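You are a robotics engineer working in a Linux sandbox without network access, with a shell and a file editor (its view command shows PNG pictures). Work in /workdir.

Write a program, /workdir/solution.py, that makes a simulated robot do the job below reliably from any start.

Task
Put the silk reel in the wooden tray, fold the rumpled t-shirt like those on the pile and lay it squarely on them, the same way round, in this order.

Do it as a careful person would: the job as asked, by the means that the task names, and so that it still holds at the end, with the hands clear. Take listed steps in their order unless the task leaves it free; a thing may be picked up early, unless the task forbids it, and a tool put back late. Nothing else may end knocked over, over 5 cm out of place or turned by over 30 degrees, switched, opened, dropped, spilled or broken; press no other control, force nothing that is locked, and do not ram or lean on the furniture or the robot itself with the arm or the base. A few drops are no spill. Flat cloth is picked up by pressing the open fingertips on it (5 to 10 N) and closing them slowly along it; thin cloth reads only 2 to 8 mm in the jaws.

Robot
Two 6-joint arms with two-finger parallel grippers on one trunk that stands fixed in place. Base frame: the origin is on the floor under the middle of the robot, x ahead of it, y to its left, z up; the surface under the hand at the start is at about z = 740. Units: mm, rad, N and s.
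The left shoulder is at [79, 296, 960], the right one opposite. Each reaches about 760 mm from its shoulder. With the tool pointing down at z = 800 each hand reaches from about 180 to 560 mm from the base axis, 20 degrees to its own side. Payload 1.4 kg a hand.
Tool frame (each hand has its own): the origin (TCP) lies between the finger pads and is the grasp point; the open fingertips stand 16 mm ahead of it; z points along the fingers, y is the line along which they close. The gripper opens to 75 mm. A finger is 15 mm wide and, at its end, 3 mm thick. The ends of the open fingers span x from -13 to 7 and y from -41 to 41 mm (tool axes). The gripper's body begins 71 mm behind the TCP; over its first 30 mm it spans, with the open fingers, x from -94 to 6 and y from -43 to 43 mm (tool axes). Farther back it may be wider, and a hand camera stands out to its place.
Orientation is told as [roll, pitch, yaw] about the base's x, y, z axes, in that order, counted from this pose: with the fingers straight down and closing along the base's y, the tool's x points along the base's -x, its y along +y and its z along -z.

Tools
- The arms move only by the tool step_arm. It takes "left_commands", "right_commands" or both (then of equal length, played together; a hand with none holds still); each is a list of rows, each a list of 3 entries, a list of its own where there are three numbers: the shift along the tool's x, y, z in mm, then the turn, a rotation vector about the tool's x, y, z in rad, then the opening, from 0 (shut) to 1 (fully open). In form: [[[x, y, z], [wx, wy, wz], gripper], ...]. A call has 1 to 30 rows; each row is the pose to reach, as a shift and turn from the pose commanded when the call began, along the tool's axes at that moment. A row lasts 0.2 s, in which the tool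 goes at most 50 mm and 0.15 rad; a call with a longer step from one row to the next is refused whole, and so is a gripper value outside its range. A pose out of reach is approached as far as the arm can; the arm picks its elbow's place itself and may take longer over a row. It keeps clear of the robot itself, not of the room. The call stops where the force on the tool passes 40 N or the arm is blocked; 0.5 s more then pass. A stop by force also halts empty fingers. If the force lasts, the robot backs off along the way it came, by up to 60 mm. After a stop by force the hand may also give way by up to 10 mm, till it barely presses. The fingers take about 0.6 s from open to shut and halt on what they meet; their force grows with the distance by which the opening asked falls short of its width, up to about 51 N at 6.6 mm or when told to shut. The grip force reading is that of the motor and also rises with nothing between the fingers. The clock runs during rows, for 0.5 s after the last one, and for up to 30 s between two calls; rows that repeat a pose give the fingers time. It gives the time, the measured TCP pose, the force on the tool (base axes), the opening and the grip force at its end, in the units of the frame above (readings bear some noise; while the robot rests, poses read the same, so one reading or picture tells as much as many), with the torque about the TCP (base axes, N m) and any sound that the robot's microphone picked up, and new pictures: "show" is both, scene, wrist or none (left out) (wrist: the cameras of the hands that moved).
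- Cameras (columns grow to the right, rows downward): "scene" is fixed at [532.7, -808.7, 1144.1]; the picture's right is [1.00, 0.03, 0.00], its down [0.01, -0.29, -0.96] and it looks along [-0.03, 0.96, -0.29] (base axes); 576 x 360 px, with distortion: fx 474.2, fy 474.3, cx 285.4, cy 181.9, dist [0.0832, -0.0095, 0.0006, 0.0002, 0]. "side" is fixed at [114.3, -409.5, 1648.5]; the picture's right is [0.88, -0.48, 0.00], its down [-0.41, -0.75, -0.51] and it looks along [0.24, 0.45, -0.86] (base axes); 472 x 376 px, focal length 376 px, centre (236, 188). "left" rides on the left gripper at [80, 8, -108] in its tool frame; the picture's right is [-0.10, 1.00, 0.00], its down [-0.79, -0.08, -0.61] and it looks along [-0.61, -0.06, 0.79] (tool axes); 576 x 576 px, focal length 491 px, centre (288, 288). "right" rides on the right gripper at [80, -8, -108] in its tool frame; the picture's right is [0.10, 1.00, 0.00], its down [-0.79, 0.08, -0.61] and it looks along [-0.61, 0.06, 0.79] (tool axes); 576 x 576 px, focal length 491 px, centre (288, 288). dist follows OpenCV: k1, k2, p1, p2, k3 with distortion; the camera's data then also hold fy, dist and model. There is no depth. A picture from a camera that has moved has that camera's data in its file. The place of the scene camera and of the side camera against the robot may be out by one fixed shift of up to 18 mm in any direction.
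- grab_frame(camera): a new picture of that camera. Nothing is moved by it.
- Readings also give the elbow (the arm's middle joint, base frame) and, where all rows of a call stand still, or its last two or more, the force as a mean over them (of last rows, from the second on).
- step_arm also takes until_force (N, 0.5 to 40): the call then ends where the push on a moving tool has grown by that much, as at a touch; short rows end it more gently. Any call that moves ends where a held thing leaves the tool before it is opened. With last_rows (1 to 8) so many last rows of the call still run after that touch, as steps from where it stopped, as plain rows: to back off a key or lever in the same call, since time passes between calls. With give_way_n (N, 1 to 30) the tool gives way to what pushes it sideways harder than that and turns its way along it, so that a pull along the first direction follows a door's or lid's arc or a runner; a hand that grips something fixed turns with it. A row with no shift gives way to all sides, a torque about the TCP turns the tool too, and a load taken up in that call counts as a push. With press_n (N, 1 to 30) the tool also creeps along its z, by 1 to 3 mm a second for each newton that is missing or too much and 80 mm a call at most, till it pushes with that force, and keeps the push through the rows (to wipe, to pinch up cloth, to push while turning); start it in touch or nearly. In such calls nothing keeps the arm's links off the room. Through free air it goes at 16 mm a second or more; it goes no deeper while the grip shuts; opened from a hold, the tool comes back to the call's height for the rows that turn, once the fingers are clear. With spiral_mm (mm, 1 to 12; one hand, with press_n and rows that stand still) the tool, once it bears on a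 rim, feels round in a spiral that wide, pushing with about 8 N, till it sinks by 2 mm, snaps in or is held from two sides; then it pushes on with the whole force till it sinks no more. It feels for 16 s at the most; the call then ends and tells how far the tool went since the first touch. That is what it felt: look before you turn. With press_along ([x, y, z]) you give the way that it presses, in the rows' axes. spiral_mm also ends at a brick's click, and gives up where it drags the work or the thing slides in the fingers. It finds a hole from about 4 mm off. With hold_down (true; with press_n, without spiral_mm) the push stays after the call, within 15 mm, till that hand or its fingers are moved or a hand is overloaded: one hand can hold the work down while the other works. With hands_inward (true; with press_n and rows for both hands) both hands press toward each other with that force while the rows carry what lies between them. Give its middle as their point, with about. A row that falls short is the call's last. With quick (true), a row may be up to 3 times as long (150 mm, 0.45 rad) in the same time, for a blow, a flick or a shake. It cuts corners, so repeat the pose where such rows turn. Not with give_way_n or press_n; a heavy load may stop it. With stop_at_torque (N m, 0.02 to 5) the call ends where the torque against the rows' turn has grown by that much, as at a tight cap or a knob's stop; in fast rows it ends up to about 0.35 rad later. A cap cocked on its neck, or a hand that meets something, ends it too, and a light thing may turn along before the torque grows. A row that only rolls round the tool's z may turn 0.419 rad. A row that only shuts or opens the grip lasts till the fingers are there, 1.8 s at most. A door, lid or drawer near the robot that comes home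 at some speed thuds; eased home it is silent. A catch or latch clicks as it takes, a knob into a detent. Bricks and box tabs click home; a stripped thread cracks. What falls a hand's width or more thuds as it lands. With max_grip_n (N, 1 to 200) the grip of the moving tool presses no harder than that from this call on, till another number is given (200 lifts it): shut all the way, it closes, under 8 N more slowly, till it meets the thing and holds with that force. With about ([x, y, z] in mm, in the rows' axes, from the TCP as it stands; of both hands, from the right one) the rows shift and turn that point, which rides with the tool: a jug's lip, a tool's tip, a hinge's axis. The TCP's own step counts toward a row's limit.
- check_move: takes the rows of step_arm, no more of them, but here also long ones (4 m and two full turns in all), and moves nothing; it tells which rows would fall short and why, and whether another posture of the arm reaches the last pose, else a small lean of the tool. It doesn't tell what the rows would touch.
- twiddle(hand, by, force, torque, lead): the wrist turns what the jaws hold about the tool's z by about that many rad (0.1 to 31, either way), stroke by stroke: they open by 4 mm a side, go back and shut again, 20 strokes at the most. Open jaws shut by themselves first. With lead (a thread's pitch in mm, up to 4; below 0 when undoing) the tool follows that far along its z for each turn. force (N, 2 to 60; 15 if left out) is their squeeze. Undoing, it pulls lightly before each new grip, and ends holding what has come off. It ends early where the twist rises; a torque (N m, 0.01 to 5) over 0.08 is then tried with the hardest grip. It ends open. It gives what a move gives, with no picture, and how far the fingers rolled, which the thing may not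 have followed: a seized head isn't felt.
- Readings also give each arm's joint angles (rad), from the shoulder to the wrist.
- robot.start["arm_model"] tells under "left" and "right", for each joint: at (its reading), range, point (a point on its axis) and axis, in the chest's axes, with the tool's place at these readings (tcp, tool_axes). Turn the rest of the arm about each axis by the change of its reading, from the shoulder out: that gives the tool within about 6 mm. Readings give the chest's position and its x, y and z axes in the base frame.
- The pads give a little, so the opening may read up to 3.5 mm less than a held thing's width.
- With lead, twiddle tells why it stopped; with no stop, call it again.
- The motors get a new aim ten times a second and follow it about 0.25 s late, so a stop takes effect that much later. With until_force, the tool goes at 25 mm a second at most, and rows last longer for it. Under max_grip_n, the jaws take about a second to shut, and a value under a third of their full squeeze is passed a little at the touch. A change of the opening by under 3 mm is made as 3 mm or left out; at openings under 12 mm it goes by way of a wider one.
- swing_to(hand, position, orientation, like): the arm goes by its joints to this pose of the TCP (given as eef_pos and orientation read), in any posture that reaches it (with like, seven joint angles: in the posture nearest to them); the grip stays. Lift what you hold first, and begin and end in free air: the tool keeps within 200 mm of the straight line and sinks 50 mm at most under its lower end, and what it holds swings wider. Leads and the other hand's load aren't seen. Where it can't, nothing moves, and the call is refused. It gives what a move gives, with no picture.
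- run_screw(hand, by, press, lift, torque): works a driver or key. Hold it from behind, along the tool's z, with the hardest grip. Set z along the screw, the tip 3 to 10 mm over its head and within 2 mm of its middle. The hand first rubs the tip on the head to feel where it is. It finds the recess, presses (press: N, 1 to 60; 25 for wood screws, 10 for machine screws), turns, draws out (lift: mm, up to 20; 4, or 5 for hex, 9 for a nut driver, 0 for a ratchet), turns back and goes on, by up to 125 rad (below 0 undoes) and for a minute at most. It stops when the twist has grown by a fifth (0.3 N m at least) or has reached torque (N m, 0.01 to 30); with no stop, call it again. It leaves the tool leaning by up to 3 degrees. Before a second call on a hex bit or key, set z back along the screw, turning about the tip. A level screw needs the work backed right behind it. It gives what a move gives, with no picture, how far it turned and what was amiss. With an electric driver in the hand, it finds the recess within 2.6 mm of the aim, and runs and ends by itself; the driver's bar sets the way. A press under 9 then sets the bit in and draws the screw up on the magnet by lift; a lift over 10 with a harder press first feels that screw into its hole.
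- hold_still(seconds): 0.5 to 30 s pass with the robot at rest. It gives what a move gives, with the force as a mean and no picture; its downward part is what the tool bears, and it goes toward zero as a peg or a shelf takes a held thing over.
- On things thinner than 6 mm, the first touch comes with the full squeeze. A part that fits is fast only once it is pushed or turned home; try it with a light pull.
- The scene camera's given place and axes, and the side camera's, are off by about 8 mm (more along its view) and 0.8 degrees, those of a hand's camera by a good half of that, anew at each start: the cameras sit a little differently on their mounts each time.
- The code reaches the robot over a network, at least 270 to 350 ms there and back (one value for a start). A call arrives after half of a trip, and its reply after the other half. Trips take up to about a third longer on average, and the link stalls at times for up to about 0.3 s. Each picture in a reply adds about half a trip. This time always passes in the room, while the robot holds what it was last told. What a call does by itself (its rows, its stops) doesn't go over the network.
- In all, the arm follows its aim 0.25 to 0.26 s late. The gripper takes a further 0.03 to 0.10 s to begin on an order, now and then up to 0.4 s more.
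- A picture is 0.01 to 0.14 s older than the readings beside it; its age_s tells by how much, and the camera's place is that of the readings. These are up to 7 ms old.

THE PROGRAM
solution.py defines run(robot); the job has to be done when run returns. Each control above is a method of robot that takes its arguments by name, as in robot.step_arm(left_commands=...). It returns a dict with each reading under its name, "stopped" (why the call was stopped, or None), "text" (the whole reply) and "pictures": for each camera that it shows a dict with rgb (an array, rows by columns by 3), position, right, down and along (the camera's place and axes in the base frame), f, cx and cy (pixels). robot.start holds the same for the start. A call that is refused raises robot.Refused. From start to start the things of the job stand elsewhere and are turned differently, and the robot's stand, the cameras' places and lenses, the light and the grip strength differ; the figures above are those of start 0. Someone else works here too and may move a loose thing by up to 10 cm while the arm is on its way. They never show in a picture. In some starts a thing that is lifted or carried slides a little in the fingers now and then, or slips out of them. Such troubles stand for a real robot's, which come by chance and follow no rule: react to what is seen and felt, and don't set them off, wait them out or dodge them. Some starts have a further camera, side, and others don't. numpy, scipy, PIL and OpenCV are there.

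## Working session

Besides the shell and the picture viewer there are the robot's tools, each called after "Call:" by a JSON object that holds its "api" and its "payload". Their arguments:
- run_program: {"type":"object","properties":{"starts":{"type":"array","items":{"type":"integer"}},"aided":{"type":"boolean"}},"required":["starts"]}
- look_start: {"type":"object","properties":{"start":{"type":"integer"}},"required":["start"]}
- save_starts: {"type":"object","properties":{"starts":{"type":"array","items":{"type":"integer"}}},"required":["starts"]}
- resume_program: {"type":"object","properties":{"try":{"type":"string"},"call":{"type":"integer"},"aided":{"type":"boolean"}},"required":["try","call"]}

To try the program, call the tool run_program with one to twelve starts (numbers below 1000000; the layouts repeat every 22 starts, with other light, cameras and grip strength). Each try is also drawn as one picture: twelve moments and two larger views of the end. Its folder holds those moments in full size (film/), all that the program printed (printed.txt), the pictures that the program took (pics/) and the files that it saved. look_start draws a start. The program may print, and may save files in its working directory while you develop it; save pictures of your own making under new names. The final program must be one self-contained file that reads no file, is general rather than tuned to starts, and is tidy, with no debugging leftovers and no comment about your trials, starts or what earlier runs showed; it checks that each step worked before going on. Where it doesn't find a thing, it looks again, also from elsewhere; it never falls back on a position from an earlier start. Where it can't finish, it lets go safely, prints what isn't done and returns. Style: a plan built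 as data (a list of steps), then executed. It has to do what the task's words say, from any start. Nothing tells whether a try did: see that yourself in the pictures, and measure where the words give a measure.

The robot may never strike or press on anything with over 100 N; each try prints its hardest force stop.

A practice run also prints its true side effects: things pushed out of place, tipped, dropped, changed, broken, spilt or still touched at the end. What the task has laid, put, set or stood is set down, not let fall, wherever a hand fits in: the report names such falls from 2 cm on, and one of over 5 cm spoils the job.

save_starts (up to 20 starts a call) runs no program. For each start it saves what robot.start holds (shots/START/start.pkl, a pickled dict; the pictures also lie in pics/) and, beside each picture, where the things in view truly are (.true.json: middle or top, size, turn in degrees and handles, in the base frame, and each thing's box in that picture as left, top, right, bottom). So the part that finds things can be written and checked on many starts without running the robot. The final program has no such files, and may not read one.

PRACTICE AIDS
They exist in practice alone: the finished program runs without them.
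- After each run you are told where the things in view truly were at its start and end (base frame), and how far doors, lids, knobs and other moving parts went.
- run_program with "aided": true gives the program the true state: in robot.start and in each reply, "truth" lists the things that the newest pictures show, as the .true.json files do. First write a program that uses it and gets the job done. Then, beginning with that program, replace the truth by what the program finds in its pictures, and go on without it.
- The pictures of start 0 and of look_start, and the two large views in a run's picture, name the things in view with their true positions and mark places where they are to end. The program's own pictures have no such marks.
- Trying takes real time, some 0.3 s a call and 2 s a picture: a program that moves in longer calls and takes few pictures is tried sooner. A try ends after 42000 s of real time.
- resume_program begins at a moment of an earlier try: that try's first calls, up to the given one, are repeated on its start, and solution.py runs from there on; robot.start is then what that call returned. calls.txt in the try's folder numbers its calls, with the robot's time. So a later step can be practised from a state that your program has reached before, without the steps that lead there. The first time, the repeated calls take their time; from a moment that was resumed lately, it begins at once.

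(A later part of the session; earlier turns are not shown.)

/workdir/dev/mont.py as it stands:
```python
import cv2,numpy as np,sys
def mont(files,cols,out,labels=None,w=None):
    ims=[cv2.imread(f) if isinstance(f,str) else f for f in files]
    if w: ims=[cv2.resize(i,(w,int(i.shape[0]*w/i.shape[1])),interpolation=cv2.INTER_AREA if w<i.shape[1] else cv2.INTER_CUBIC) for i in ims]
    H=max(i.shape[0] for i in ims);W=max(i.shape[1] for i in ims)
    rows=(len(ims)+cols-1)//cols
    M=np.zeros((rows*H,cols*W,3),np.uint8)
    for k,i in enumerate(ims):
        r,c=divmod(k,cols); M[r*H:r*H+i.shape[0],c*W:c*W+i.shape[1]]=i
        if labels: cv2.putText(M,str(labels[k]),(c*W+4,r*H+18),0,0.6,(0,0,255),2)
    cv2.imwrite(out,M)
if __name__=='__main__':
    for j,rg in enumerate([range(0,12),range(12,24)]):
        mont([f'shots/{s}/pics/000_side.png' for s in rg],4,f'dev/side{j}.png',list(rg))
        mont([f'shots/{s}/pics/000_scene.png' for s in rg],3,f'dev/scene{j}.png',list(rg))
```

```bash
cd /workdir/dev && cat src/12_paths* src/40_rig*
```

```text
# ---------------------------------------------------------------- planning the way of both arms
# A goal is a place for the fingertips with a wished yaw and tilt. Its slack tells how much each may be missed:
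# mm across, mm in height, rad of yaw, rad of tilt, and rad out of level between the two fingertips.

Goal = namedtuple("Goal", "p yaw tilt slack")
ROAM, LOOK = (60, 12, 2.0, 1.5, 2.0), (8, 8, 0.08, 0.05, 0.2)
CARRY, LEVEL = (0.7, 0.7, 0.5, 0.6, 1.0), (0.5, 0.5, 0.2, 0.3, 0.01)
KNOT_SPACING, JOINT_STEP = 35.0, 0.3
PLATFORM_FRONT, PLATFORM_Z, PLATFORM_HALF = 165.0, 845.5, 26.5

# An arm as balls (link, x, y, z, radius): the hand with its camera, the wrist, the forearm and the upper arm.
BALLS = np.array([(5, -36, 0, -146, 24), (5, -39, 42, -91, 14), (5, -39, -42, -91, 14), (5, 41, 48, -98, 20),
                  (5, 41, -48, -98, 20), (5, 0, 0, -51, 32), (5, 0, 0, 0, 34), (5, -64, 0, -53, 10),
                  (5, -122, 0, -44, 18), (4, 55, 0, 0, 38), (4, 106, 0, 0, 42), (3, 0, 0, 0, 44)]
                 + [(2, x, 0, 60, 36) for x in (200, 155, 110, 65, 20)]
                 + [(1, 0, 0, z, 45) for z in (50, 105, 160, 215)] + [(2, 0, 0, 0, 56)], float)
RADII = BALLS[:, 4]
HAND_PART, UPPER_PART = slice(1, 10), slice(17, 21)


def ball_centres(hand, q):
    _, origins, frames = forward(hand, q)
    return np.stack([origins[int(ball[0])] + frames[int(ball[0])] @ ball[1:4] for ball in BALLS], axis=-2)


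def ball_gaps(a, b, radii_a, radii_b):
    """For each ball of a, the gap to the nearest ball of b."""
    squares = (a * a).sum(axis=-1)[..., None] + (b * b).sum(axis=-1)[..., None, :] - 2 * a @ b.swapaxes(-1, -2)
    return (np.sqrt(np.maximum(squares, 1e-6)) - radii_b).min(axis=-1) - radii_a


def crowding(room, wanted, scale):
    return (np.maximum(wanted - room, 0) / scale) ** 2


def shortcomings(arms, q, goals, margin):
    """How badly the joint angles (..., knot, hand, joint) miss the goals or crowd joint ends and obstacles."""
    terms, centres = [], []
    for index, hand in enumerate(HANDS):
        own, goal = q[..., index, :], goals[hand]
        tip = arms[hand].true_pose(own)
        terms += [(tip.p - goal.p) / goal.slack[:, [0, 0, 1]],
                  (wrap(heading(tip.R[..., 1]) - np.pi / 2 - goal.yaw) / goal.slack[:, 2])[..., None],
                  (tip.R[..., 2] - attitude(goal.yaw, goal.tilt)[..., 2]) / goal.slack[:, 3:4],
                  tip.R[..., 2, 1:2] / goal.slack[:, 4:],
                  crowding(np.minimum(own - JOINT_LOW, JOINT_HIGH - own), 0.14 + margin / 300, 0.035),
                  crowding(own[..., 2:3], 0.9, 0.4)]
        centres.append(ball_centres(hand, own))
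        near, radii = centres[-1][..., HAND_PART, :], RADII[HAND_PART]
        to_platform = np.hypot(near[..., 0] - PLATFORM_FRONT, np.maximum(abs(near[..., 2] - PLATFORM_Z) - PLATFORM_HALF, 0))
        to_arm = ball_gaps(near, centres[-1][..., UPPER_PART, :], radii, RADII[UPPER_PART])
        terms += [crowding(gap, wanted + margin, 10) for gap, wanted in
                  ((to_platform - radii, 20), (to_arm, 30), (near[..., 2] - radii - TABLE_Z, 40))]
    return np.concatenate(terms + [crowding(ball_gaps(*centres, RADII, RADII), 25 + margin, 12)], axis=-1)


def knots_through(arms, stations, way):
    """Goals at short steps from where the hands are through the stations; a hand left out stays."""
    last = {hand: arms[hand].goal for hand in HANDS}
    knots = {hand: [] for hand in HANDS}
    for station in stations:
        ends = {hand: station.get(hand, last[hand]) for hand in HANDS}
        count = max(int(norm(ends[hand].p - last[hand].p) / KNOT_SPACING + abs(ends[hand].yaw - last[hand].yaw) / 0.4)
                    for hand in HANDS) + 1
        for hand in HANDS:
            a, b = last[hand], ends[hand]
            for s in np.arange(1, count + 1) / count:
                slack = way if way and s < 1 and hand in station else b.slack
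                knots[hand].append(Goal(*(u + (v - u) * s for u, v in zip(a[:3], b[:3])), slack))
        last = ends
    return knots


def first_guess(hand, goal):
    """Joint angles for a goal, with the fingers swung outward as far as reach demands."""
    outward = azimuth(hand, goal.p)
    for swing in np.arange(0, 1.6, 0.1):
        R = turned(2, outward) @ turned(1, -swing) @ turned(2, -outward) @ attitude(goal.yaw, goal.tilt)
        q = inverse(hand, Pose(goal.p, R))
        if q[2] > 0.7 and q[3] < 1.45:
            break
    return np.clip(q, JOINT_LOW + 0.2, JOINT_HIGH - 0.1)


def smooth_path(arms, knots, margin=0.0):
    """The joint angles (knot, hand, joint) that best meet the knots on a smooth way from the present ones."""
    goals = {hand: Goal(*map(np.array, zip(*knots[hand]))) for hand in HANDS}
    q = np.array([[first_guess(hand, goal) for goal in knots[hand]] for hand in HANDS]).swapaxes(0, 1)
    start, count = np.array([[arms[hand].q for hand in HANDS]]), len(q)
    steps = np.kron(np.eye(count) - np.eye(count, k=-1), np.eye(12)) / JOINT_STEP
    stiffness, nudges = steps.T @ steps, 1e-5 * np.eye(13, 12, k=-1).reshape(13, 1, 2, 6)

    def cost(path):
        return np.sum(shortcomings(arms, path, goals, margin) ** 2) + np.sum((steps @ (path - start).ravel()) ** 2)

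    best, damping = cost(q), 30.0
    for _ in range(60):
        misses = shortcomings(arms, q + nudges, goals, margin)
        slopes = (misses[1:] - misses[0]).swapaxes(0, 1) / 1e-5
        curvature = block_diag(*(slopes @ slopes.swapaxes(1, 2))) + stiffness
        gradient = (slopes @ misses[0][..., None]).ravel() + stiffness @ (q - start).ravel()
        while damping < 1e8:
            trial = q - np.linalg.solve(curvature + damping * np.eye(q.size), gradient).reshape(q.shape)
            if cost(trial) < best:
                break
            damping *= 4
        else:
            break
        gain, q, damping = best - cost(trial), trial, damping / 3
        best -= gain
        if gain < 0.002 * count and damping < 100:
            break
    return q


# ---------------------------------------------------------------- moving the arms

ROW_TIME, ROW_SHIFT, ROW_TURN = 0.2, 46.0, 0.135
JOINT_STIFFNESS = np.array([80.0, 80.0, 80.0, 10.0, 10.0, 10.0])        # N m per rad
JOINT_FRICTION = np.array([0.004, 0.013, 0.008, 0.007, 0.006, 0.006])   # by which a joint trails its command, in rad


class Arm:
    """What is known of one arm: its errors, the angles q that it should read, and those that it was told."""

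    def __init__(self, hand, q, opening):
        self.hand, self.opening = hand, opening
        self.errors, self.clear = USUAL_ERRORS.copy(), None
        self.rest_at(q)

    def rest_at(self, q):
        self.q = self.told = q
        tip = self.true_pose(q)
        self.goal = Goal(tip.p, *angles_of(tip.R), LOOK)

    def true_pose(self, q):
        return forward(self.hand, bent(q, weight_torques(self.hand, q), self.errors))[0]

    def leading(self, path):
        """The commands for a path: they run ahead of it by as much as friction holds the joints back."""
        lead, commands = np.clip(self.told - self.q, -JOINT_FRICTION, JOINT_FRICTION), []
        for before, q in zip([self.q, *path], path):
            lead = np.clip(lead + 1.5 * (q - before), -JOINT_FRICTION, JOINT_FRICTION)
            commands.append(q + lead)
        return commands

    def pressing(self, force):
        """The command that presses the fingertips straight down where they are."""
        tip, origins, frames = forward(self.hand, self.q)
        torques = load_torques(origins, frames, tip.p, force)
        return self.q + torques / JOINT_STIFFNESS + JOINT_FRICTION * np.tanh(torques / 0.1)

    def rows(self, commands, openings):
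        start, poses = forward(self.hand, self.told)[0], forward(self.hand, np.array(commands))[0]
        shifts = (poses.p - poses.R @ TIP - start.p + start.R @ TIP) @ start.R
        return [[shift.tolist(), turn.tolist(), float(opening / OPEN)]
                for shift, turn, opening in zip(shifts, rotvec(start.R.T @ poses.R), openings)]


class Rig:
    """Both arms, moved together along planned paths."""

    def __init__(self, robot):
        self.robot, self.reply = robot, robot.start
        self.arms = {hand: Arm(hand, inverse(hand, self.reading(hand)), OPEN if self.width(hand) > 40 else 0.0)
                     for hand in HANDS}

    def reading(self, hand):
        R = Rotation.from_euler("xyz", self.reply[hand + "_orientation"]).as_matrix() @ DOWN
        return Pose(np.array(self.reply[hand + "_eef_pos"]) + R @ TIP, R)

    def pose(self, hand):
        """Where the fingertips truly are."""
        return self.arms[hand].true_pose(inverse(hand, self.reading(hand)))

    def width(self, hand):
        return self.reply[hand + "_gripper_width"]

    def views(self):
        pictures = self.reply.get("pictures") or {}
        return [View(self.arms[hand], pictures[hand], self.reading(hand)) for hand in HANDS if hand in pictures]

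    def restart(self, hands=HANDS):
        """Sets the commands to where the hands are, so that shifts count from a known pose."""
        for hand in hands:
            pose = self.reading(hand)
            self.arms[hand].rest_at(inverse(hand, pose))
            try:
                self.reply = self.robot.swing_to(hand=hand, position=(pose.p - pose.R @ TIP).tolist(),
                                                 orientation=Rotation.from_matrix(pose.R @ DOWN).as_euler("xyz").tolist())
            except self.robot.Refused:
                continue

    def play(self, commands, openings=None, **options):
        """Runs one call, with a row for each command. Raises Stopped if it is cut short."""
        for hand, track in commands.items():
            arm = self.arms[hand]
            widths = (openings or {}).get(hand, [arm.opening] * len(track))
            options[hand + "_commands"] = arm.rows(track, widths)
            arm.told, arm.opening = track[-1], widths[-1]
        self.reply = self.robot.step_arm(**options)
        stopped = self.reply["stopped"] or next((key for key in self.reply if "out of reach" in key), None)
        if stopped:
            self.restart(commands)
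            raise Stopped(stopped)

    def in_rows(self, path, speed):
        """The commands of both arms for a path, at steps that fit into a row."""
        knots = {hand: [arm.told, *arm.leading(path[:, index])] for index, (hand, arm) in enumerate(self.arms.items())}
        needs = []
        for hand in HANDS:
            tips = forward(hand, np.array(knots[hand]))[0]
            needs += [np.linalg.norm(np.diff(tips.p - tips.R @ TIP, axis=0), axis=1) / min(speed * ROW_TIME, ROW_SHIFT),
                      np.linalg.norm(rotvec(tips.R[:-1].swapaxes(1, 2) @ tips.R[1:]), axis=1) / ROW_TURN]
        times = np.r_[0, np.cumsum(np.max(needs, axis=0) + 1e-3)]
        rows = np.linspace(0, times[-1], int(times[-1]) + 2)[1:]
        return {hand: np.column_stack([np.interp(rows, times, joint) for joint in np.transpose(knots[hand])])
                for hand in HANDS}

    def in_reach(self, commands):
        count = len(commands["left"])
        picked = np.unique(np.linspace(0, count - 1, min(count, 30)).round().astype(int))
        rows = {hand + "_commands": arm.rows(commands[hand][picked], [arm.opening] * 30) for hand, arm in self.arms.items()}
        return "fall short" not in self.robot.check_move(**rows)["text"]

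    def move(self, *stations, speed=200, way=None, rest=0, show="none", **options):
        """Takes the hands through the stations, each a goal for one hand or both."""
        knots = knots_through(self.arms, stations, way)
        for margin in (0, 12, 28):
            path = smooth_path(self.arms, knots, margin)
            commands = self.in_rows(path, speed)
            if self.in_reach(commands):
                break
        else:
            raise Trouble("the arms find no way")
        count = len(commands["left"])
        rows = np.minimum(np.arange(count + rest), count - 1)
        parts = np.array_split(rows, -(-len(rows) // 30))
        for part in parts:
            self.play({hand: commands[hand][part] for hand in HANDS}, show=show if part is parts[-1] else "none", **options)
        for index, (hand, arm) in enumerate(self.arms.items()):
            arm.q, arm.goal = path[-1, index], knots[hand][-1]

    def set_jaws(self, hands, openings, **options):
        """Steps the jaws through the openings while the hands stand still."""
        self.play({hand: [self.arms[hand].told] * len(openings) for hand in hands},
                  {hand: openings for hand in hands}, **options)

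    def look(self, station):
        """Takes the open hands to the station, through free air, and returns what their cameras show."""
        for hand in station:
            self.arms[hand].opening = OPEN
        self.move(station, speed=230, way=ROAM, rest=1, show="wrist")
        return [view for view in self.views() if view.arm.hand in station]


def viewpoint(hand, radius, inward, height, tilt=0.0, turn=0.0):
    """A goal by its distance from the shoulder and by angles in degrees, mirrored for the two hands."""
    swing = -SIDE[hand] * np.radians(inward)
    place = shoulder(hand)[:2] + radius * direction(swing)
    return Goal(at_height(place, height), swing + SIDE[hand] * np.radians(turn), np.radians(tilt), LOOK)
```

```bash
cd /workdir/dev && cat src/20_views* src/30_calib* src/50_map*
```

```text
# ---------------------------------------------------------------- pictures

CLEAR_OF_GRIPPER = [(0, 0), (575, 0), (575, 290), (450, 165), (385, 165), (385, 380),
                    (205, 380), (205, 165), (130, 165), (0, 300)]
Colours = namedtuple("Colours", "table cloth wood red")


def classify(rgb):
    """Sorts the pixels by colour into green table, yellow cloth, brown wood and red."""
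    r, g, b = cv2.split(cv2.GaussianBlur(rgb, (0, 0), 1.0).astype(np.float32) + 4)
    redness, yellowness = np.log(r / g), np.log(g / b)
    glaring = (g > 245) & (r > 245) & (yellowness > 0.04)
    return Colours(table=(redness < -0.07) & (yellowness < 0.2),
                   cloth=(redness > -0.1) & (yellowness > np.maximum(0.18, 0.1 + 1.25 * redness)) | glaring,
                   wood=(redness > 0.16) & (redness < 0.7) & (yellowness > 0.03) & (yellowness < 1.15 * redness),
                   red=(redness > 0.42) & (yellowness < 0.6 * redness))


class View:
    """A picture from a hand's camera, with the arm's readings at that moment."""

    def __init__(self, arm, picture, reading):
        self.arm, self.rgb = arm, picture["rgb"]
        self.K = np.array([[picture["f"], 0, picture["cx"] - 0.5], [0, picture["f"], picture["cy"] - 0.5], [0, 0, 1]])
        self.q = inverse(arm.hand, reading)
        self.torques = weight_torques(arm.hand, self.q)
        axes = np.column_stack([picture["right"], picture["down"], picture["along"]])
        self.mount = Pose(reading.R.T @ (picture["position"] - reading.p), reading.R.T @ axes)
        self.camera = self.camera_with(arm.errors)

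    def camera_with(self, errors):
        tool = forward(self.arm.hand, bent(self.q, self.torques, errors))[0]
        mount = remounted(self.mount, errors)
        return Pose(tool.p + tool.R @ mount.p, tool.R @ mount.R)

    def rays(self, pixels):
        pixels = np.asarray(pixels, float).reshape(-1, 2)
        return np.column_stack([pixels, np.ones(len(pixels))]) @ np.linalg.inv(self.K).T

    def to_plane(self, pixels, h=0.0):
        """Where the pixels lie if they show something h mm over the table."""
        d = self.rays(pixels) @ self.camera.R.T
        return self.camera.p[:2] + d[:, :2] * ((TABLE_Z + h - self.camera.p[2]) / np.minimum(d[:, 2:], -1e-3))

    def project(self, points):
        u = (np.asarray(points, float).reshape(-1, 3) - self.camera.p) @ self.camera.R @ self.K.T
        return u[:, :2] / np.maximum(u[:, 2:], 1e-3)

    def homography(self, origin, step, h=0.0):
        """From a grid over the table (columns along x, rows along y) to the picture."""
        c = self.camera.p
        return self.K @ self.camera.R.T @ np.array([[step, 0, origin[0] - c[0]], [0, step, origin[1] - c[1]],
                                                    [0, 0, TABLE_Z + h - c[2]]])

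    def warp(self, image, origin, size, step, h=0.0):
        return cv2.warpPerspective(image, self.homography(origin, step, h), size,
                                   flags=cv2.WARP_INVERSE_MAP | cv2.INTER_LINEAR)

    def depths(self, h=0.0):
        """For each pixel, how far ahead of the camera the level h mm over the table lies."""
        a = self.camera.R[2] @ np.linalg.inv(self.K)
        rows, columns = np.ogrid[:self.rgb.shape[0], :self.rgb.shape[1]]
        slope = np.minimum(a[0] * columns + a[1] * rows + a[2], -1e-3)
        return ((TABLE_Z + h - self.camera.p[2]) / slope).astype(np.float32)


# ---------------------------------------------------------------- self-calibration
# An arm's errors: six joint offsets, the give of three joints under the arm's weight,
# and the shift and turn of the camera on its mount.

ERROR_SPREAD = np.array([.008, .008, .008, .04, .04, .04, .001, .001, .003, 4, 4, 6, .005, .005, .005])
USUAL_ERRORS = np.array([0, 0, 0, 0, 0, 0, .0005, .0005, .008, 0, 0, 0, 0, 0, 0])
FINGER_POINTS = np.array([[4.2, -39.4, 16.0], [4.2, 39.4, 16.0]]) - TIP


def remounted(mount, errors):
    return Pose(mount.p + errors[9:12], Rotation.from_rotvec(errors[12:15]).as_matrix() @ mount.R)


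def find_fingers(views):
    """The open fingers are the colourless part of all pictures: their points, and the mask beside them."""
    colour = np.mean([np.ptp(cv2.GaussianBlur(v.rgb, (0, 0), 0.8), axis=2) for v in views], axis=0)
    expected = (FINGER_POINTS - views[0].mount.p) @ views[0].mount.R @ views[0].K.T
    clear = np.zeros(colour.shape, np.uint8)
    cv2.fillPoly(clear, [np.array(CLEAR_OF_GRIPPER)], 1)
    found = []
    for (u, v), outward in zip((expected[:, :2] / expected[:, 2:]).astype(int), (-1, 1)):
        window = colour[v - 50:v + 70, u - 75:u + 75]
        level = 0.6 * np.percentile(window[80:], 8) + 0.4 * np.percentile(window[:20], 30)
        dark = cv2.morphologyEx((window < level).astype(np.uint8), cv2.MORPH_OPEN, np.ones((3, 3)))
        labels = cv2.connectedComponents(dark)[1]
        rows, columns = np.nonzero(labels == np.bincount(labels[-1], dark[-1], 1).argmax())
        if not 5 < rows.min() < 95:
            return None, clear
        found.append((u - 75 + columns[rows <= rows.min() + 2].mean(), v - 50.5 + rows.min()))
    if abs(found[1][0] - found[0][0] - 265) > 45:
        return None, clear
    clear[:400] = 1
    for (u, v), outward in zip(found, (-1, 1)):
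        outline = [(-10, -8), (8, -8), (55, 52), (260, 250), (-30, 250), (-30, 130), (-22, 30)]
        cv2.fillPoly(clear, [np.array([(u + outward * a, v + b) for a, b in outline], np.int32)], 0)
    return np.array(found), clear


def table_texture(view):
    """The fine grain of the bare table, seen from above at 1 mm a pixel: (grain, mask, origin)."""
    usable = classify(view.rgb).table & (view.arm.clear > 0) & (view.depths() < 560)
    usable = cv2.erode(usable.astype(np.uint8), np.ones((9, 9)))
    if usable.sum() < 3000:
        return None
    places = view.to_plane(np.argwhere(usable)[::50, ::-1])
    origin = np.floor(places.min(axis=0)) - 30
    size = tuple(int(s) for s in places.max(axis=0) + 30 - origin)
    mask = (view.warp(usable.astype(np.float32), origin, size, 1.0) > 0.99).astype(np.float32)
    shade = view.warp(np.log(view.rgb.mean(axis=2, dtype=np.float32) + 8), origin, size, 1.0) * mask
    fine, coarse = (cv2.GaussianBlur(shade, (0, 0), s) / (cv2.GaussianBlur(mask, (0, 0), s) + 1e-6) for s in (1.2, 4))
    return np.clip(fine - coarse, -0.04, 0.04) * mask, mask.astype(np.uint8), origin


def find_patch(patch, texture, place, radius):
    """Where a patch lies in a table texture, within the radius of a place, or None."""
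    grain, mask, origin = texture
    half = patch.shape[0] // 2
    x, y = (place - origin).astype(int)
    if not (0 <= x < mask.shape[1] and 0 <= y < mask.shape[0] and mask[y, x]):
        return None
    x0, y0 = max(x - half - radius, 0), max(y - half - radius, 0)
    score = cv2.matchTemplate(grain[y0:y + half + radius + 1, x0:x + half + radius + 1], patch, cv2.TM_CCORR_NORMED)
    _, best, _, (u, v) = cv2.minMaxLoc(score)
    if best < 0.55 or u in (0, score.shape[1] - 1) or v in (0, score.shape[0] - 1):
        return None
    fine = [0.5 * (a - c) / min(a - 2 * b + c, -1e-6) for a, b, c in (score[v, u - 1:u + 2], score[v - 1:v + 2, u])]
    score[max(v - 5, 0):v + 6, max(u - 5, 0):u + 6] = 0
    return origin + [x0 + half + u, y0 + half + v] + fine if score.max() < 0.85 * best else None


def match_table(views, radius, half=24):
    """Pairs of rays from two views that meet on one mark of the table: rows of (view, ray, view, ray)."""
    textures = [(i, t) for i, t in enumerate(map(table_texture, views)) if t is not None]
    pairs = []
    for i, (grain, mask, origin) in textures:
        inside = cv2.erode(mask, np.ones((2 * half - 7, 2 * half - 7)))
        marks = cv2.goodFeaturesToTrack(grain, 30, 0.05, 25, mask=inside, blockSize=25)
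        for x, y in [] if marks is None else marks[:, 0].astype(int):
            patch, place = grain[y - half:y + half + 1, x - half:x + half + 1], origin + [x, y]
            for j, texture in textures:
                again = find_patch(patch, texture, place, radius) if j != i else None
                if again is not None:
                    pairs.append([i, *views[i].rays(views[i].project(at_height(place, 0)))[0],
                                  j, *views[j].rays(views[j].project(at_height(again, 0)))[0]])
    return np.array(pairs).reshape(-1, 8)


def calibrate(arms, views):
    """Fits both arms' errors so that all views agree about the table. Returns how many matches agree."""
    own = {hand: [v for v in views if v.arm is arms[hand]] for hand in HANDS}
    fingers = {}
    for hand in HANDS:
        fingers[hand], arms[hand].clear = find_fingers(own[hand])

    def errors_of(x):
        return dict(zip(HANDS, USUAL_ERRORS + x.reshape(2, -1) * ERROR_SPREAD))

    def gaps(x, pairs):
        errors = errors_of(x)
        cameras = [v.camera_with(errors[v.arm.hand]) for v in views]
        p, R = np.array([c.p for c in cameras]), np.array([c.R for c in cameras])
        hits = []
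        for half in (pairs[:, :4], pairs[:, 4:]):
            index = half[:, 0].astype(int)
            d = np.einsum("nij,nj->ni", R[index], half[:, 1:])
            hits.append(p[index, :2] + d[:, :2] * (TABLE_Z - p[index, 2:]) / d[:, 2:])
        return hits[0] - hits[1]

    def priors(x):
        terms = [x]
        for hand, errors in errors_of(x).items():
            for view in own[hand][:2]:
                true_tip = forward(hand, bent(view.q, view.torques, errors))[0].p
                terms.append((true_tip - forward(hand, view.q)[0].p) / 6)
            if fingers[hand] is not None:
                mount = remounted(own[hand][0].mount, errors)
                seen = (FINGER_POINTS - mount.p) @ mount.R @ own[hand][0].K.T
                terms.append((seen[:, :2] / seen[:, 2:] - fingers[hand]).ravel() / 1.5)
        return np.concatenate(terms)

    x = ((np.array([arms[hand].errors for hand in HANDS]) - USUAL_ERRORS) / ERROR_SPREAD).ravel()
    for radius, scales in ((60, (30, 10, 5, 3)), (20, (3, 3))):
        pairs = match_table(views, radius)
        for scale in scales:
            weights = 1 / np.hypot(1, np.linalg.norm(gaps(x, pairs), axis=1, keepdims=True) / scale)
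            weights /= 2 * np.sqrt(1 + len(pairs) / 80)
            x = least_squares(lambda y: np.r_[(gaps(y, pairs) * weights).ravel(), priors(y)], x, max_nfev=3).x
        for hand, errors in errors_of(x).items():
            arms[hand].errors = errors
        for view in views:
            view.camera = view.camera_with(view.arm.errors)
    return int(np.sum(np.linalg.norm(gaps(x, pairs), axis=1) < 4))


# ---------------------------------------------------------------- maps of the table

MAP_ORIGIN, MAP_SIZE, MAP_STEP = np.array([100.0, -760.0]), (400, 760), 2.0


def to_cells(xy):
    return (np.asarray(xy, float)[..., :2] - MAP_ORIGIN) / MAP_STEP


def to_places(cells):
    return np.asarray(cells, float) * MAP_STEP + MAP_ORIGIN


def disc(radius):
    size = 2 * int(round(radius / MAP_STEP)) + 1
    return cv2.getStructuringElement(cv2.MORPH_ELLIPSE, (size, size))


def painted(outline):
    mask = np.zeros(MAP_SIZE[::-1], np.uint8)
    cv2.fillPoly(mask, [np.round(to_cells(outline)).astype(np.int32)], 1)
    return mask


def outlines(mask):
    """The outer outlines of a mask's patches, the largest first."""
    found = cv2.findContours(mask.astype(np.uint8), cv2.RETR_EXTERNAL, cv2.CHAIN_APPROX_NONE)[0]
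    return [to_places(c[:, 0]) for c in sorted(found, key=cv2.contourArea, reverse=True)]


def area(outline):
    return cv2.contourArea(np.asarray(outline, np.float32))


class TableMap:
    """Several views merged as seen from above, for things h mm over the table."""

    def __init__(self, views, h=2.0):
        votes = np.zeros(MAP_SIZE[::-1] + (4,), np.float32)
        self.rgb = np.zeros(MAP_SIZE[::-1] + (3,), np.uint8)
        best = np.zeros(MAP_SIZE[::-1], np.float32)
        for view in views:
            depths = view.depths(h)
            weight = view.arm.clear * (depths < 900) * (300 / depths) ** 3
            weight[[0, -1]] = weight[:, [0, -1]] = 0
            layers = np.dstack(classify(view.rgb)) * weight[..., None]
            seen = view.warp(layers.astype(np.float32), MAP_ORIGIN, MAP_SIZE, MAP_STEP, h)
            votes += seen
            total = seen.sum(axis=2)
            self.rgb[total > best] = view.warp(view.rgb, MAP_ORIGIN, MAP_SIZE, MAP_STEP, h)[total > best]
            best = np.maximum(best, total)
        self.seen = best > 0
        winner = votes.argmax(axis=2)
        self.table, self.cloth, self.wood, self.red = (self.seen & (winner == k) for k in range(4))
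```

```bash
cd /workdir/dev && cat harness.py xcommon.py exp8.py fake.py rec.py mm.py tfail2.py
```

```text
# ---- development harness
import os, re, time, pickle, sys
np.set_printoptions(precision=1, suppress=True, linewidth=200)
RUN = os.path.basename(os.getcwd())
_m = re.search(r'start(\d+)', RUN)
START = int(_m.group(1)) if _m else 0
_log = open('log.txt', 'a')
def log(*a):
    print(*a, file=_log, flush=True)
class Tap:
    def __init__(s, robot):
        s.r = robot; s.start = robot.start; s.Refused = robot.Refused; s.n = 0; s.truth = robot.start.get('truth'); s.f = open('rec.pkl', 'wb')
        s.keep('start', {}, robot.start)
    def keep(s, name, k, r):
        c = dict(r); c.pop('text', None)
        c['pictures'] = {n: {**p, 'rgb': cv2.imencode('.png', p['rgb'], [cv2.IMWRITE_PNG_COMPRESSION, 1])[1]} for n, p in (r.get('pictures') or {}).items()}
        pickle.dump((name, k, c), s.f); s.f.flush()
    def __getattr__(s, name):
        def call(**k):
            t = time.time(); r = getattr(s.r, name)(**k); s.n += 1
            s.keep(name, k, r)
            if name == 'check_move':
                if 'every row' not in r['text']: log(s.n, 'CHECK', r['text'][:300])
                return r
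            if r.get('truth'): s.truth = r['truth']
            extra = {a: b for a, b in r.items() if not a.startswith(('left_', 'right_', 'chest', 'taken')) and 'allow a turn' not in a and a not in ('t', 'text', 'truth', 'pictures', 'stopped')}
            hs = ' '.join('%s %s w%.1f F%s' % (h[0], np.array(r[h + '_eef_pos']), r[h + '_gripper_width'], np.array(r[h + '_force'])) for h in HANDS if h + '_commands' in k and 0)
            log(s.n, name, 'real %.0f' % (time.time() - t), 't', r.get('t'), hs, r.get('stopped') or '', extra or '')
            return r
        return call
    def thing(s, name):
        return [t for t in s.truth or [] if t['name'].startswith(name) and 'centre' in t]
    def snap(s, label, cams=('side',)):
        for c in cams:
            if c not in s.start['pictures']: c = 'scene'
            im = s.grab_frame(camera=c)['pictures'][c]['rgb'][..., ::-1]
            cv2.imwrite('s_%03d_%s_%s.jpg' % (s.n, label, c), im)
        for t in s.thing('rumpled'): log('   TRUTH', label, {k: v for k, v in t.items() if k not in ('name', 'box')})
def save_map(tap, m, label, lines=(), points=()):
    im = np.ascontiguousarray(m.rgb[..., ::-1])
    for l in lines: cv2.polylines(im, [np.round(to_cells(l)).astype(np.int32)], True, (255, 0, 255), 1)
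    for p in points: cv2.drawMarker(im, tuple(int(v) for v in np.round(to_cells(p))), (255, 0, 0), 0, 8, 1)
    cv2.imwrite('m_%03d_%s.png' % (tap.n, label), im.transpose(1, 0, 2)[::-1, ::-1])

import json

SURVEY = [((230, -8, 195, -15, 0), (230, -15, 195, -15, 0)), ((300, 0, 250, 0, 0), (300, -10, 250, 0, 0)),
          ((400, 10, 150, 0, 40),) * 2, ((400, 10, 150, 0, -40),) * 2, ((480, 20, 180, 15, 0),) * 2,
          ((320, 33, 245, 0, 0),) * 2, ((230, 35, 195, -15, 0),) * 2]
def gaze(rig, poses):
    views = []
    for l, r in poses: views += rig.look({'left': viewpoint('left', *l), 'right': viewpoint('right', *r)})
    return views
def survey(rig):
    views = rig.views()
    rig.restart()
    views += gaze(rig, SURVEY)
    log('matches', calibrate(rig.arms, views))
    pickle.dump({h: (a.errors, a.clear) for h, a in rig.arms.items()}, open('cal.pkl', 'wb'))
    return views
def corner_near(outline, p, reach=35, arm=14):
    a, b = np.roll(outline, arm, 0) - outline, np.roll(outline, -arm, 0) - outline
    cosine = (a * b).sum(1) / np.linalg.norm(a, axis=1) / np.linalg.norm(b, axis=1)
    convex = (a[:, 0] * b[:, 1] - a[:, 1] * b[:, 0]) > 0
    i = np.argmax(np.where((np.linalg.norm(outline - p[:2], axis=1) < reach) & convex, cosine, -2))
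    n = len(outline)
    return outline[i], unit(outline[(i + 22) % n] - outline[(i + 3) % n]), unit(outline[(i - 22) % n] - outline[(i - 3) % n])
def walk(outline, p, step, length):
    i = np.argmin(np.linalg.norm(outline - p, axis=1)); pts = outline[(i + step * np.arange(300)) % len(outline)]
    j = np.argmax(np.linalg.norm(pts - p, axis=1) >= length)
    return pts[j], unit(pts[j] - pts[max(j - 25, 0)])


def lifted(station, h, slack=None):
    return {k: g._replace(p=g.p + [0, 0, h], slack=slack or g.slack) for k, g in station.items()}
def where(rig, label, hands=HANDS):
    log('  ', label, *['%s off %s ang %s w %.1f' % (h[0], rig.pose(h).p - rig.arms[h].goal.p, np.degrees(angles_of(rig.pose(h).R)).round(), rig.width(h)) for h in hands])
def strain(rig, station):
    knots = {h: [station[h]] for h in HANDS}
    q = smooth_path(rig.arms, {h: [station[h]] * 6 for h in HANDS})[-1:]
    return float(np.sum(shortcomings(rig.arms, q, {h: Goal(*map(np.array, zip(*knots[h]))) for h in HANDS}, 0) ** 2))
def pinch(rig, station, opening=32, closing=(24, 16, 0), force=7, top=8.0):
    for h in station: rig.arms[h].opening = opening
    rig.move(lifted(station, 90), way=ROAM)
    rig.move(lifted(station, top + 6), speed=150)
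    where(rig, 'over', station)
    rig.move(station, speed=100)
    rows = {h: [rig.arms[h].told + (rig.arms[h].pressing(force) - rig.arms[h].told) * s for s in [.5, 1, 1, 1] + [1] * len(closing)] for h in station}
    rig.play(rows, {h: [opening] * 4 + list(closing) for h in station})
    where(rig, 'pressed', station)
def release(rig, hands, opening=26, up=70):
    rig.set_jaws(hands, [opening])
    rig.move(lifted({h: rig.arms[h].goal for h in hands}, up, CARRY), speed=150)
STRIP = [((480, 20, 180, 15, 0),) * 2, ((400, 25, 200, 0, 0),) * 2, ((290, 35, 215, -8, 0),) * 2]
PILE = [((300, 0, 240, 0, 0), (300, -10, 240, 0, 0)), ((300, 0, 240, 0, 0), (420, -10, 200, 5, 0))]
def strip_place(near, obstacles):
    """The middle and the heading of the strip that keep it clear of the other things and suit both arms."""
    free = cv2.distanceTransform(1 - obstacles, cv2.DIST_L2, 5) * MAP_STEP
    rim = np.array([(a, u) for a in np.linspace(-225, 225, 10) for u in (-100, 0, 110)])
    found = []
    for angle in -SIDE[near] * np.radians(np.arange(0, 41, 5)):
        along, across = direction(angle), direction(angle + np.pi / 2)
        for middle in np.mgrid[400:521:10, -160:161:10].reshape(2, -1).T:
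            cells = to_cells(middle + rim @ [along, across]).astype(int)
            inner = middle - 188 * along - SIDE[near] * 110 * across
            outer = middle + 180 * along - SIDE[near] * 110 * across
            arm = unit(outer - shoulder(OTHER[near])[:2])
            gap = abs((inner - shoulder(OTHER[near])[:2]) @ [arm[1], -arm[0]])
            far = reach(OTHER[near], middle + 180 * along + SIDE[near] * 110 * across)
            hem = (middle + rim @ [along, across])[:, 0].min()
            found.append((crowding(free[cells[:, 1], cells[:, 0]].min(), 50, 12) + crowding(gap, 215, 45) + crowding(inner[0], 250, 15)
                          + crowding(-far, -600, 60) + crowding(hem, 215, 15) + (angle / 0.35) ** 2, angle, middle))
    cost, angle, middle = min(found, key=lambda f: f[0])
    log('strip place', near, 'cost %.1f' % cost, middle, np.degrees(angle))
    return middle, angle
def true_obstacles(tap):
    mask = np.zeros(MAP_SIZE[::-1], np.uint8)
    T = json.load(open('/workdir/dev/layouts.json'))[str(START % 22)]
    pile, tray = np.array(T['folded']['centre'][:2]), np.array(T['wooden']['centre'][:2])
    mask |= painted(pile + np.array([(-115, -95), (115, -95), (115, 95), (-115, 95)]))
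    cv2.circle(mask, tuple(int(v) for v in to_cells(tray)), 40, 1, -1)
    return mask, pile
def shot(tap, views, label, box=(140, 680, -330, 270)):
    cv2.imwrite('o_%03d_%s.jpg' % (tap.n, label), ortho(views, *box, grid=100))
def ortho(views,x0,x1,y0,y1,step=1.0,h=2.0,grid=50):
    size=(int((x1-x0)/step),int((y1-y0)/step));acc=np.zeros(size[::-1]+(3,),'f4');W=np.zeros(size[::-1],'f4')
    for v in views:
        d=v.depths(h);w=cv2.distanceTransform(np.pad(v.arm.clear[1:-1,1:-1],1),cv2.DIST_L2,3).clip(0,40)/40*(300/d)**4
        w=v.warp(w.astype('f4'),(x0,y0),size,step,h)**2;acc+=v.warp(v.rgb,(x0,y0),size,step,h)*w[...,None];W+=w
    im=(acc/(W[...,None]+1e-12)).astype('u1')[...,::-1].transpose(1,0,2)[::-1,::-1].copy()
    if grid:
        for x in range(int(np.ceil(x0/grid)*grid),x1,grid):
            r=int((x1-x)/step)-1;im[r,::4]=255;cv2.putText(im,str(x),(2,r-2),0,.4,(255,255,255))
        for y in range(int(np.ceil(y0/grid)*grid),y1,grid):
            c=int((y1-y)/step)-1;im[::4,c]=255;cv2.putText(im,str(y),(c+2,12),0,.4,(255,255,255))
    return im
# span, pinch u, turn height, turn u, closing
VARIANTS = {15: (372, 102, 180, 130, 1), 37: (365, 102, 150, 150, 0), 59: (380, 102, 205, 110, 1), 81: (372, 102, 120, 170, 0),
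            16: (372, 102, 180, 130, 1), 1: (372, 102, 180, 130, 1), 0: (372, 102, 150, 150, 0), 21: (372, 102, 180, 130, 1), 9: (372, 102, 150, 150, 1), 20: (372, 102, 150, 150, 0), 3: (372, 102, 205, 110, 0)}
def run(robot):
    tap = Tap(robot); rig = Rig(tap); span, pu, th, tu, slow = VARIANTS[START]; log(VARIANTS[START])
    closing = (24, 16, 0) if slow else (0,)
    T = tap.thing('rumpled')[0]; c = np.array(T['own_corners'])
    obstacles, pile = true_obstacles(tap)
    views = survey(rig); m = TableMap(views)
    out = min(outlines(m.cloth)[:2], key=lambda o: norm(o.mean(0) - T['centre'][:2]))
    tipc, e1, e2 = corner_near(out, c[2])
    edge, _ = walk(out, tipc, 1 if e1[0] > e2[0] else -1, 192 - (pu - 92) * 1.1)
    axis = heading(edge - tipc) - np.radians(57.7)
    p, hem, seam = corner_near(out, c[1])
    if hem[0] > seam[0]: hem, seam = seam, hem
    top, low = Goal(at_height(edge - 18 * direction(axis), 0), axis, 0, LEVEL), Goal(at_height(p + (156 - pu) * hem + 35 * seam, 0), heading(seam), 0, LEVEL)
    save_map(tap, m, 'start', [out], [top.p, low.p])
    costs = {near: strain(rig, {near: low, OTHER[near]: top}) for near in HANDS}; log('points', top.p, low.p, costs)
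    near = 'left' if costs['left'] < costs['right'] + 3 else 'right'; far = OTHER[near]
    middle, angle = strip_place(near, obstacles); along, across = direction(angle), direction(angle + np.pi / 2)
    def line(u, h, s=span): return {far: Goal(at_height(middle + s / 2 * along + u * across, h), angle, 0, CARRY), near: Goal(at_height(middle - s / 2 * along + u * across, h), angle, 0, CARRY)}
    station = {near: low, far: top}
    pinch(rig, station, 32, closing)
    rig.move(lifted(station, 110, CARRY), line(-20, 270, span - 20), line(-50, 375), rest=2, speed=160); where(rig, 'hang')
    tap.snap('hang', ('scene',))
    rig.move(line(-90, 350), line(-50, 295), line(tu - 60 - (180 - th) * .5, 235), line(tu, th), speed=120); tap.snap('turn', ('scene',)); where(rig, 'turn')
    rig.move(line(min(tu - 50, 70), min(th, 175)), line(-20, 90), line(-80, 28), line(-96, 8), speed=120); where(rig, 'down')
    release(rig, HANDS)
    views = gaze(rig, STRIP); shot(tap, views, 'strip', (140, 720, -330, 330)); tap.snap('strip', ('scene',))
    m = TableMap(views, 8)
    out = min([o for o in outlines(m.cloth) if area(o) > 20000], key=lambda o: norm(o.mean(0) - middle))
    L = (out - middle) @ np.array([along, across]).T
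    a = L[:, 0].max() - 232; sel = L[np.abs(L[:, 0] - a) < 12, 1]
    log('strip', L[:, 0].min(), L[:, 0].max(), sel.min(), sel.max())
    w = sel.max() - sel.min() - 24; c0 = middle + a * along + (sel.max() + sel.min()) / 2 * across
    def bar(c, t, h, s=CARRY, w=w): return {k: Goal(at_height(c + SIDE[k] * w / 2 * direction(t + np.pi / 2), h), t - SIDE[k] * np.pi / 2, .2, s) for k in HANDS}
    save_map(tap, m, 'strip', [out], [g.p for g in bar(c0, angle, 0).values()])
    pinch(rig, bar(c0, angle, 0, LEVEL), 38, closing, top=14)
    w2 = w + 6
    rig.move(bar(c0, angle, 150, w=w2), bar(c0, angle, 290, w=w2), speed=120, rest=1); tap.snap('half', ('scene',)); where(rig, 'half')
    rig.move(bar(pile + [125, 0], 0, 290, w=w2), speed=150, rest=3); tap.snap('over', ('scene',)); where(rig, 'over')
    rig.move(*[bar(pile + [x, 0], 0, h, w=w2) for x, h in ((125, 262), (75, 220), (-20, 140), (-90, 75), (-110, 55))], speed=100); where(rig, 'laid')
    tap.snap('laid', ('scene',))
    release(rig, HANDS)
    shot(tap, gaze(rig, PILE), 'end', (140, 680, int(pile[1]) - 300, int(pile[1]) + 300)); tap.snap('end', ('side', 'scene'))
# dry run: ideal robot, pictures replayed; only to catch coding errors
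import sys,os,pickle,numpy as np,json,glob
from scipy.spatial.transform import Rotation as Rot
s=int(sys.argv[1]);d=f'/tmp/dry_start{s}';os.makedirs(d,exist_ok=True);os.chdir(d)
if os.path.exists('log.txt'): os.remove('log.txt')
st=pickle.load(open(f'/workdir/shots/{s%22}/start.pkl','rb'));st['truth']=json.load(open(f'/workdir/shots/{s%22}/pics/000_side.true.json'))['things']
D=np.diag([-1.,1,-1])
class R:
    class Refused(Exception): pass
    start=st
    def __init__(s): s.r=dict(st)
    def step_arm(s,**k):
        r=dict(s.r);r['pictures']={}
        for h in('left','right'):
            if h+'_commands' in k:
                rows=k[h+'_commands'];assert 1<=len(rows)<=30
                a=np.array([[0,0,0]]+[x[0] for x in rows]);assert np.linalg.norm(np.diff(a,axis=0),axis=1).max()<=50,('step',a)
                w=Rot.from_rotvec([[0,0,0]]+[x[1] for x in rows]);assert (w[:-1].inv()*w[1:]).magnitude().max()<=.15,'turn'
                assert all(0<=x[2]<=1 for x in rows)
                A=Rot.from_euler('xyz',r[h+'_orientation']).as_matrix()@D
                r[h+'_eef_pos']=list(np.array(r[h+'_eef_pos'])+A@rows[-1][0]);r[h+'_orientation']=list(Rot.from_matrix(A@w[-1].as_matrix()@D).as_euler('xyz'))
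                r[h+'_gripper_width']=max(3,rows[-1][2]*75)
                if k.get('show')=='wrist':
                    p=st['pictures'][h];A0=Rot.from_euler('xyz',st[h+'_orientation']).as_matrix()@D;A=Rot.from_euler('xyz',r[h+'_orientation']).as_matrix()@D;T=A@A0.T
                    q=dict(p,position=np.array(r[h+'_eef_pos'])+T@(p['position']-st[h+'_eef_pos']),right=T@p['right'],down=T@p['down'],along=T@p['along'])
                    sys.path.insert(0,'/workdir/dev');from vis import project;import cv2
                    u,v=np.meshgrid(np.arange(576)-287.5,np.arange(576)-287.5);dd=u[...,None]*q['right']+v[...,None]*q['down']+491.1*q['along']
                    P=q['position']+dd*((742-q['position'][2])/np.minimum(dd[...,2:],-1));c=st['pictures']['side'];a,b=project(c,P)
                    q['rgb']=cv2.remap(c['rgb'],a.astype('f4'),b.astype('f4'),1);r['pictures'][h]=q
        s.r=r;return r
    def check_move(s,**k): return {'text':'every row is in reach'}
    def swing_to(s,**k): return dict(s.r,pictures={})
    def grab_frame(s,camera): return {'pictures':{camera:st['pictures'][camera]},'text':'','stopped':None}
    def hold_still(s,seconds): return dict(s.r,pictures={})
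g={};exec(compile(open('/workdir/solution.py').read(),'solution.py','exec'),g);g['calibrate']=lambda *a:999;g['find_fingers']=None
_A=g['Arm'].__init__
def init(s,*h):
    _A(s,*h);import cv2;s.clear=np.zeros((576,576),'u1');cv2.fillPoly(s.clear,[np.array(g['CLEAR_OF_GRIPPER'])],1);s.clear[:]=1
g['Arm'].__init__=init
g['run'](R())
import glob,pickle,time,sys,os
exec(''.join(open(f).read() for f in sorted(glob.glob('/workdir/dev/src/[0-8]*.py'))))
np.set_printoptions(precision=2,suppress=True,linewidth=170)
from mont import mont
def load(run):
    f=open(f'/workdir/runs/{run}/rec.pkl','rb');R=[]
    while True:
        try: R.append(pickle.load(f))
        except EOFError: return R
def decoded(r):
    r=dict(r);r['pictures']={n:{**p,'rgb':cv2.imdecode(p['rgb'],1)} for n,p in r['pictures'].items()};return r
class Fake: pass
class Replay:
    def __init__(s,run,n=8):
        s.R=load(run);f=Fake();f.start=decoded(s.R[0][2]);s.rig=Rig(f)
        if os.path.exists(f'/workdir/runs/{run}/cal.pkl'):
            for h,(e,c) in pickle.load(open(f'/workdir/runs/{run}/cal.pkl','rb')).items(): s.rig.arms[h].errors,s.rig.arms[h].clear=e,c
        else: calibrate(s.rig.arms,s.views(range(n)))
    def views(s,idx):
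        V=[]
        for i in idx:
            if 'left_eef_pos' in s.R[i][2]: s.rig.reply=decoded(s.R[i][2]);V+=s.rig.views()
        return V
def ortho(views,x0,x1,y0,y1,step=1.0,h=2.0,grid=50):
    size=(int((x1-x0)/step),int((y1-y0)/step));acc=np.zeros(size[::-1]+(3,),'f4');W=np.zeros(size[::-1],'f4')
    for v in views:
        d=v.depths(h);w=cv2.distanceTransform(np.pad(v.arm.clear[1:-1,1:-1],1),cv2.DIST_L2,3).clip(0,40)/40*(300/d)**4
        w=v.warp(w.astype('f4'),(x0,y0),size,step,h)**2;acc+=v.warp(v.rgb,(x0,y0),size,step,h)*w[...,None];W+=w
    im=(acc/(W[...,None]+1e-12)).astype('u1')[...,::-1].transpose(1,0,2)[::-1,::-1].copy()
    if grid:
        for x in range(int(np.ceil(x0/grid)*grid),x1,grid):
            r=int((x1-x)/step)-1;im[r,::4]=255;cv2.putText(im,str(x),(2,r-2),0,.4,(255,255,255))
        for y in range(int(np.ceil(y0/grid)*grid),y1,grid):
            c=int((y1-y)/step)-1;im[::4,c]=255;cv2.putText(im,str(y),(c+2,12),0,.4,(255,255,255))
    return im
import sys,glob,os
sys.path.insert(0,'/workdir/dev')
from mont import mont
# usage: mm.py RUN pattern cols width [out]
run,pat,cols,w=sys.argv[1],sys.argv[2],int(sys.argv[3]),int(sys.argv[4])
files=[];labels=[]
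for d in sorted(glob.glob('/workdir/runs/%s_start*'%run),key=lambda d:int(d.split('start')[1])):
    for p in pat.split(','):
        for f in sorted(glob.glob(d+'/'+p)):
            files.append(f);labels.append(d.split('start')[1]+' '+os.path.basename(f)[2:-4])
mont(files,cols,sys.argv[5] if len(sys.argv)>5 else '/workdir/dev/t.png',labels,w)
print(len(files))
from rec import *
names=['fing','r1','r2','r3','r4','bar1','bar2','stalk','cam','m55','m106','wr']+['fa%d'%i for i in range(5)]+['ua%d'%i for i in range(4)]+['elbow']
def reading(r,h):
    R=Rotation.from_euler('xyz',r[h+'_orientation']).as_matrix()@DOWN
    return Pose(np.array(r[h+'_eef_pos'])+R@TIP,R)
def gap(P):
    a,b=[ball_centres(h,inverse(h,P[h])) for h in HANDS];g=np.linalg.norm(a[:,None]-b,axis=2)-RADII[:,None]-RADII;i,j=np.unravel_index(g.argmin(),g.shape);return '%.0f %s %s'%(g.min(),names[i],names[j])
for run in sys.argv[1:]:
    R=load(run);C={}
    for n,(name,k,r) in enumerate(R):
        if name=='swing_to':
            A=Rotation.from_euler('xyz',k['orientation']).as_matrix()@DOWN;C[k['hand']]=Pose(np.array(k['position'])+A@TIP,A)
        if name not in('step_arm','check_move'): continue
        rows=[]
        for i in range(max(len(k.get(h+'_commands',[])) for h in HANDS)):
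            P=dict(C)
            for h in HANDS:
                if h+'_commands' in k:
                    s,w,g=k[h+'_commands'][i];c=C[h];Rn=c.R@Rotation.from_rotvec(w).as_matrix();P[h]=Pose(c.p-c.R@TIP+c.R@s+Rn@TIP,Rn)
            rows.append(P)
        if name=='step_arm':
            C=rows[-1]
            if r['stopped']: print(run,n,r['stopped'][:70],'at',gap({h:reading(r,h) for h in HANDS}),[gap(P) for P in rows])
        elif 'other arm' in r['text']: print(run,n,r['text'][:60],[gap(P) for P in rows][-14:])
```

```bash
cd /workdir/dev && sed -i "s/elif 'other arm' in r\['text'\]: print(run,n,r\['text'\]\[:60\]/elif 'other arm' in str(r): print(run,n,str(r)[:160]/" tfail2.py && python3 tfail2.py 010_start3 010_start21 010_start0 010_start9; cat ../runs/010_start3/log.txt; python3 mm.py 010 'o_*strip.jpg' 4 480
```

```text
010_start3 18 stopped in row 10 (left hand): the arm was blocked (arm near the other at 27 m106 fa1 ['23 m106 m106', '23 m106 m106', '21 m106 m55', '21 m106 bar2', '21 m106 r1', '21 m106 bar2', '19 m106 cam', '10 m106 cam', '28 m106 fa1', '20 wr fa2']
010_start21 17 {'stopped': None, 'left hand would fall short': 'row 11 (row 11: the arm would meet the other arm; short by 12.0 mm and 0.052 rad; no clear posture reaches the  ['28 m106 m106', '28 m106 m106', '31 m106 m55', '30 m106 m55', '23 m106 bar2', '23 m106 bar2', '26 m106 bar2', '23 m106 cam', '25 m106 fa1', '23 m106 fa2', '13 m106 elbow']
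010_start21 20 {'stopped': None, 'right hand would fall short': 'row 2, 3 (row 2: the arm would meet the other arm; short by 10.0 mm and 0.035 rad; no clear posture reaches th ['23 wr elbow', '24 wr elbow', '21 wr elbow', '21 wr elbow']
(372, 102, 205, 110, 0)
1 swing_to real 1 t 1.0   
2 swing_to real 1 t 2.0   
4 step_arm real 2 t 4.0   
6 step_arm real 2 t 6.3   
8 step_arm real 3 t 9.1   
10 step_arm real 3 t 13.0   
12 step_arm real 2 t 15.8   
14 step_arm real 3 t 18.5   
16 step_arm real 2 t 20.9   
matches 449
points [570.3 -19.3 740. ] [283.  -37.8 740. ] {'left': 1.904005364467859, 'right': 3.629626169332065}
strip place left cost 3.1 [460 -70] -25.0
18 step_arm real 2 t 27.5  stopped in row 10 (left hand): the arm was blocked (arm near the other arm); the commanded pose is now the measured one {'stops so far': 1, 'stopped in row 10 (left hand)': 'the arm was blocked (arm near the other arm); the commanded pose is now the measured one'}
19 swing_to real 1 t 28.6   {'stops so far': 1}
20 swing_to real 1 t 29.6   {'stops so far': 1}
8
```

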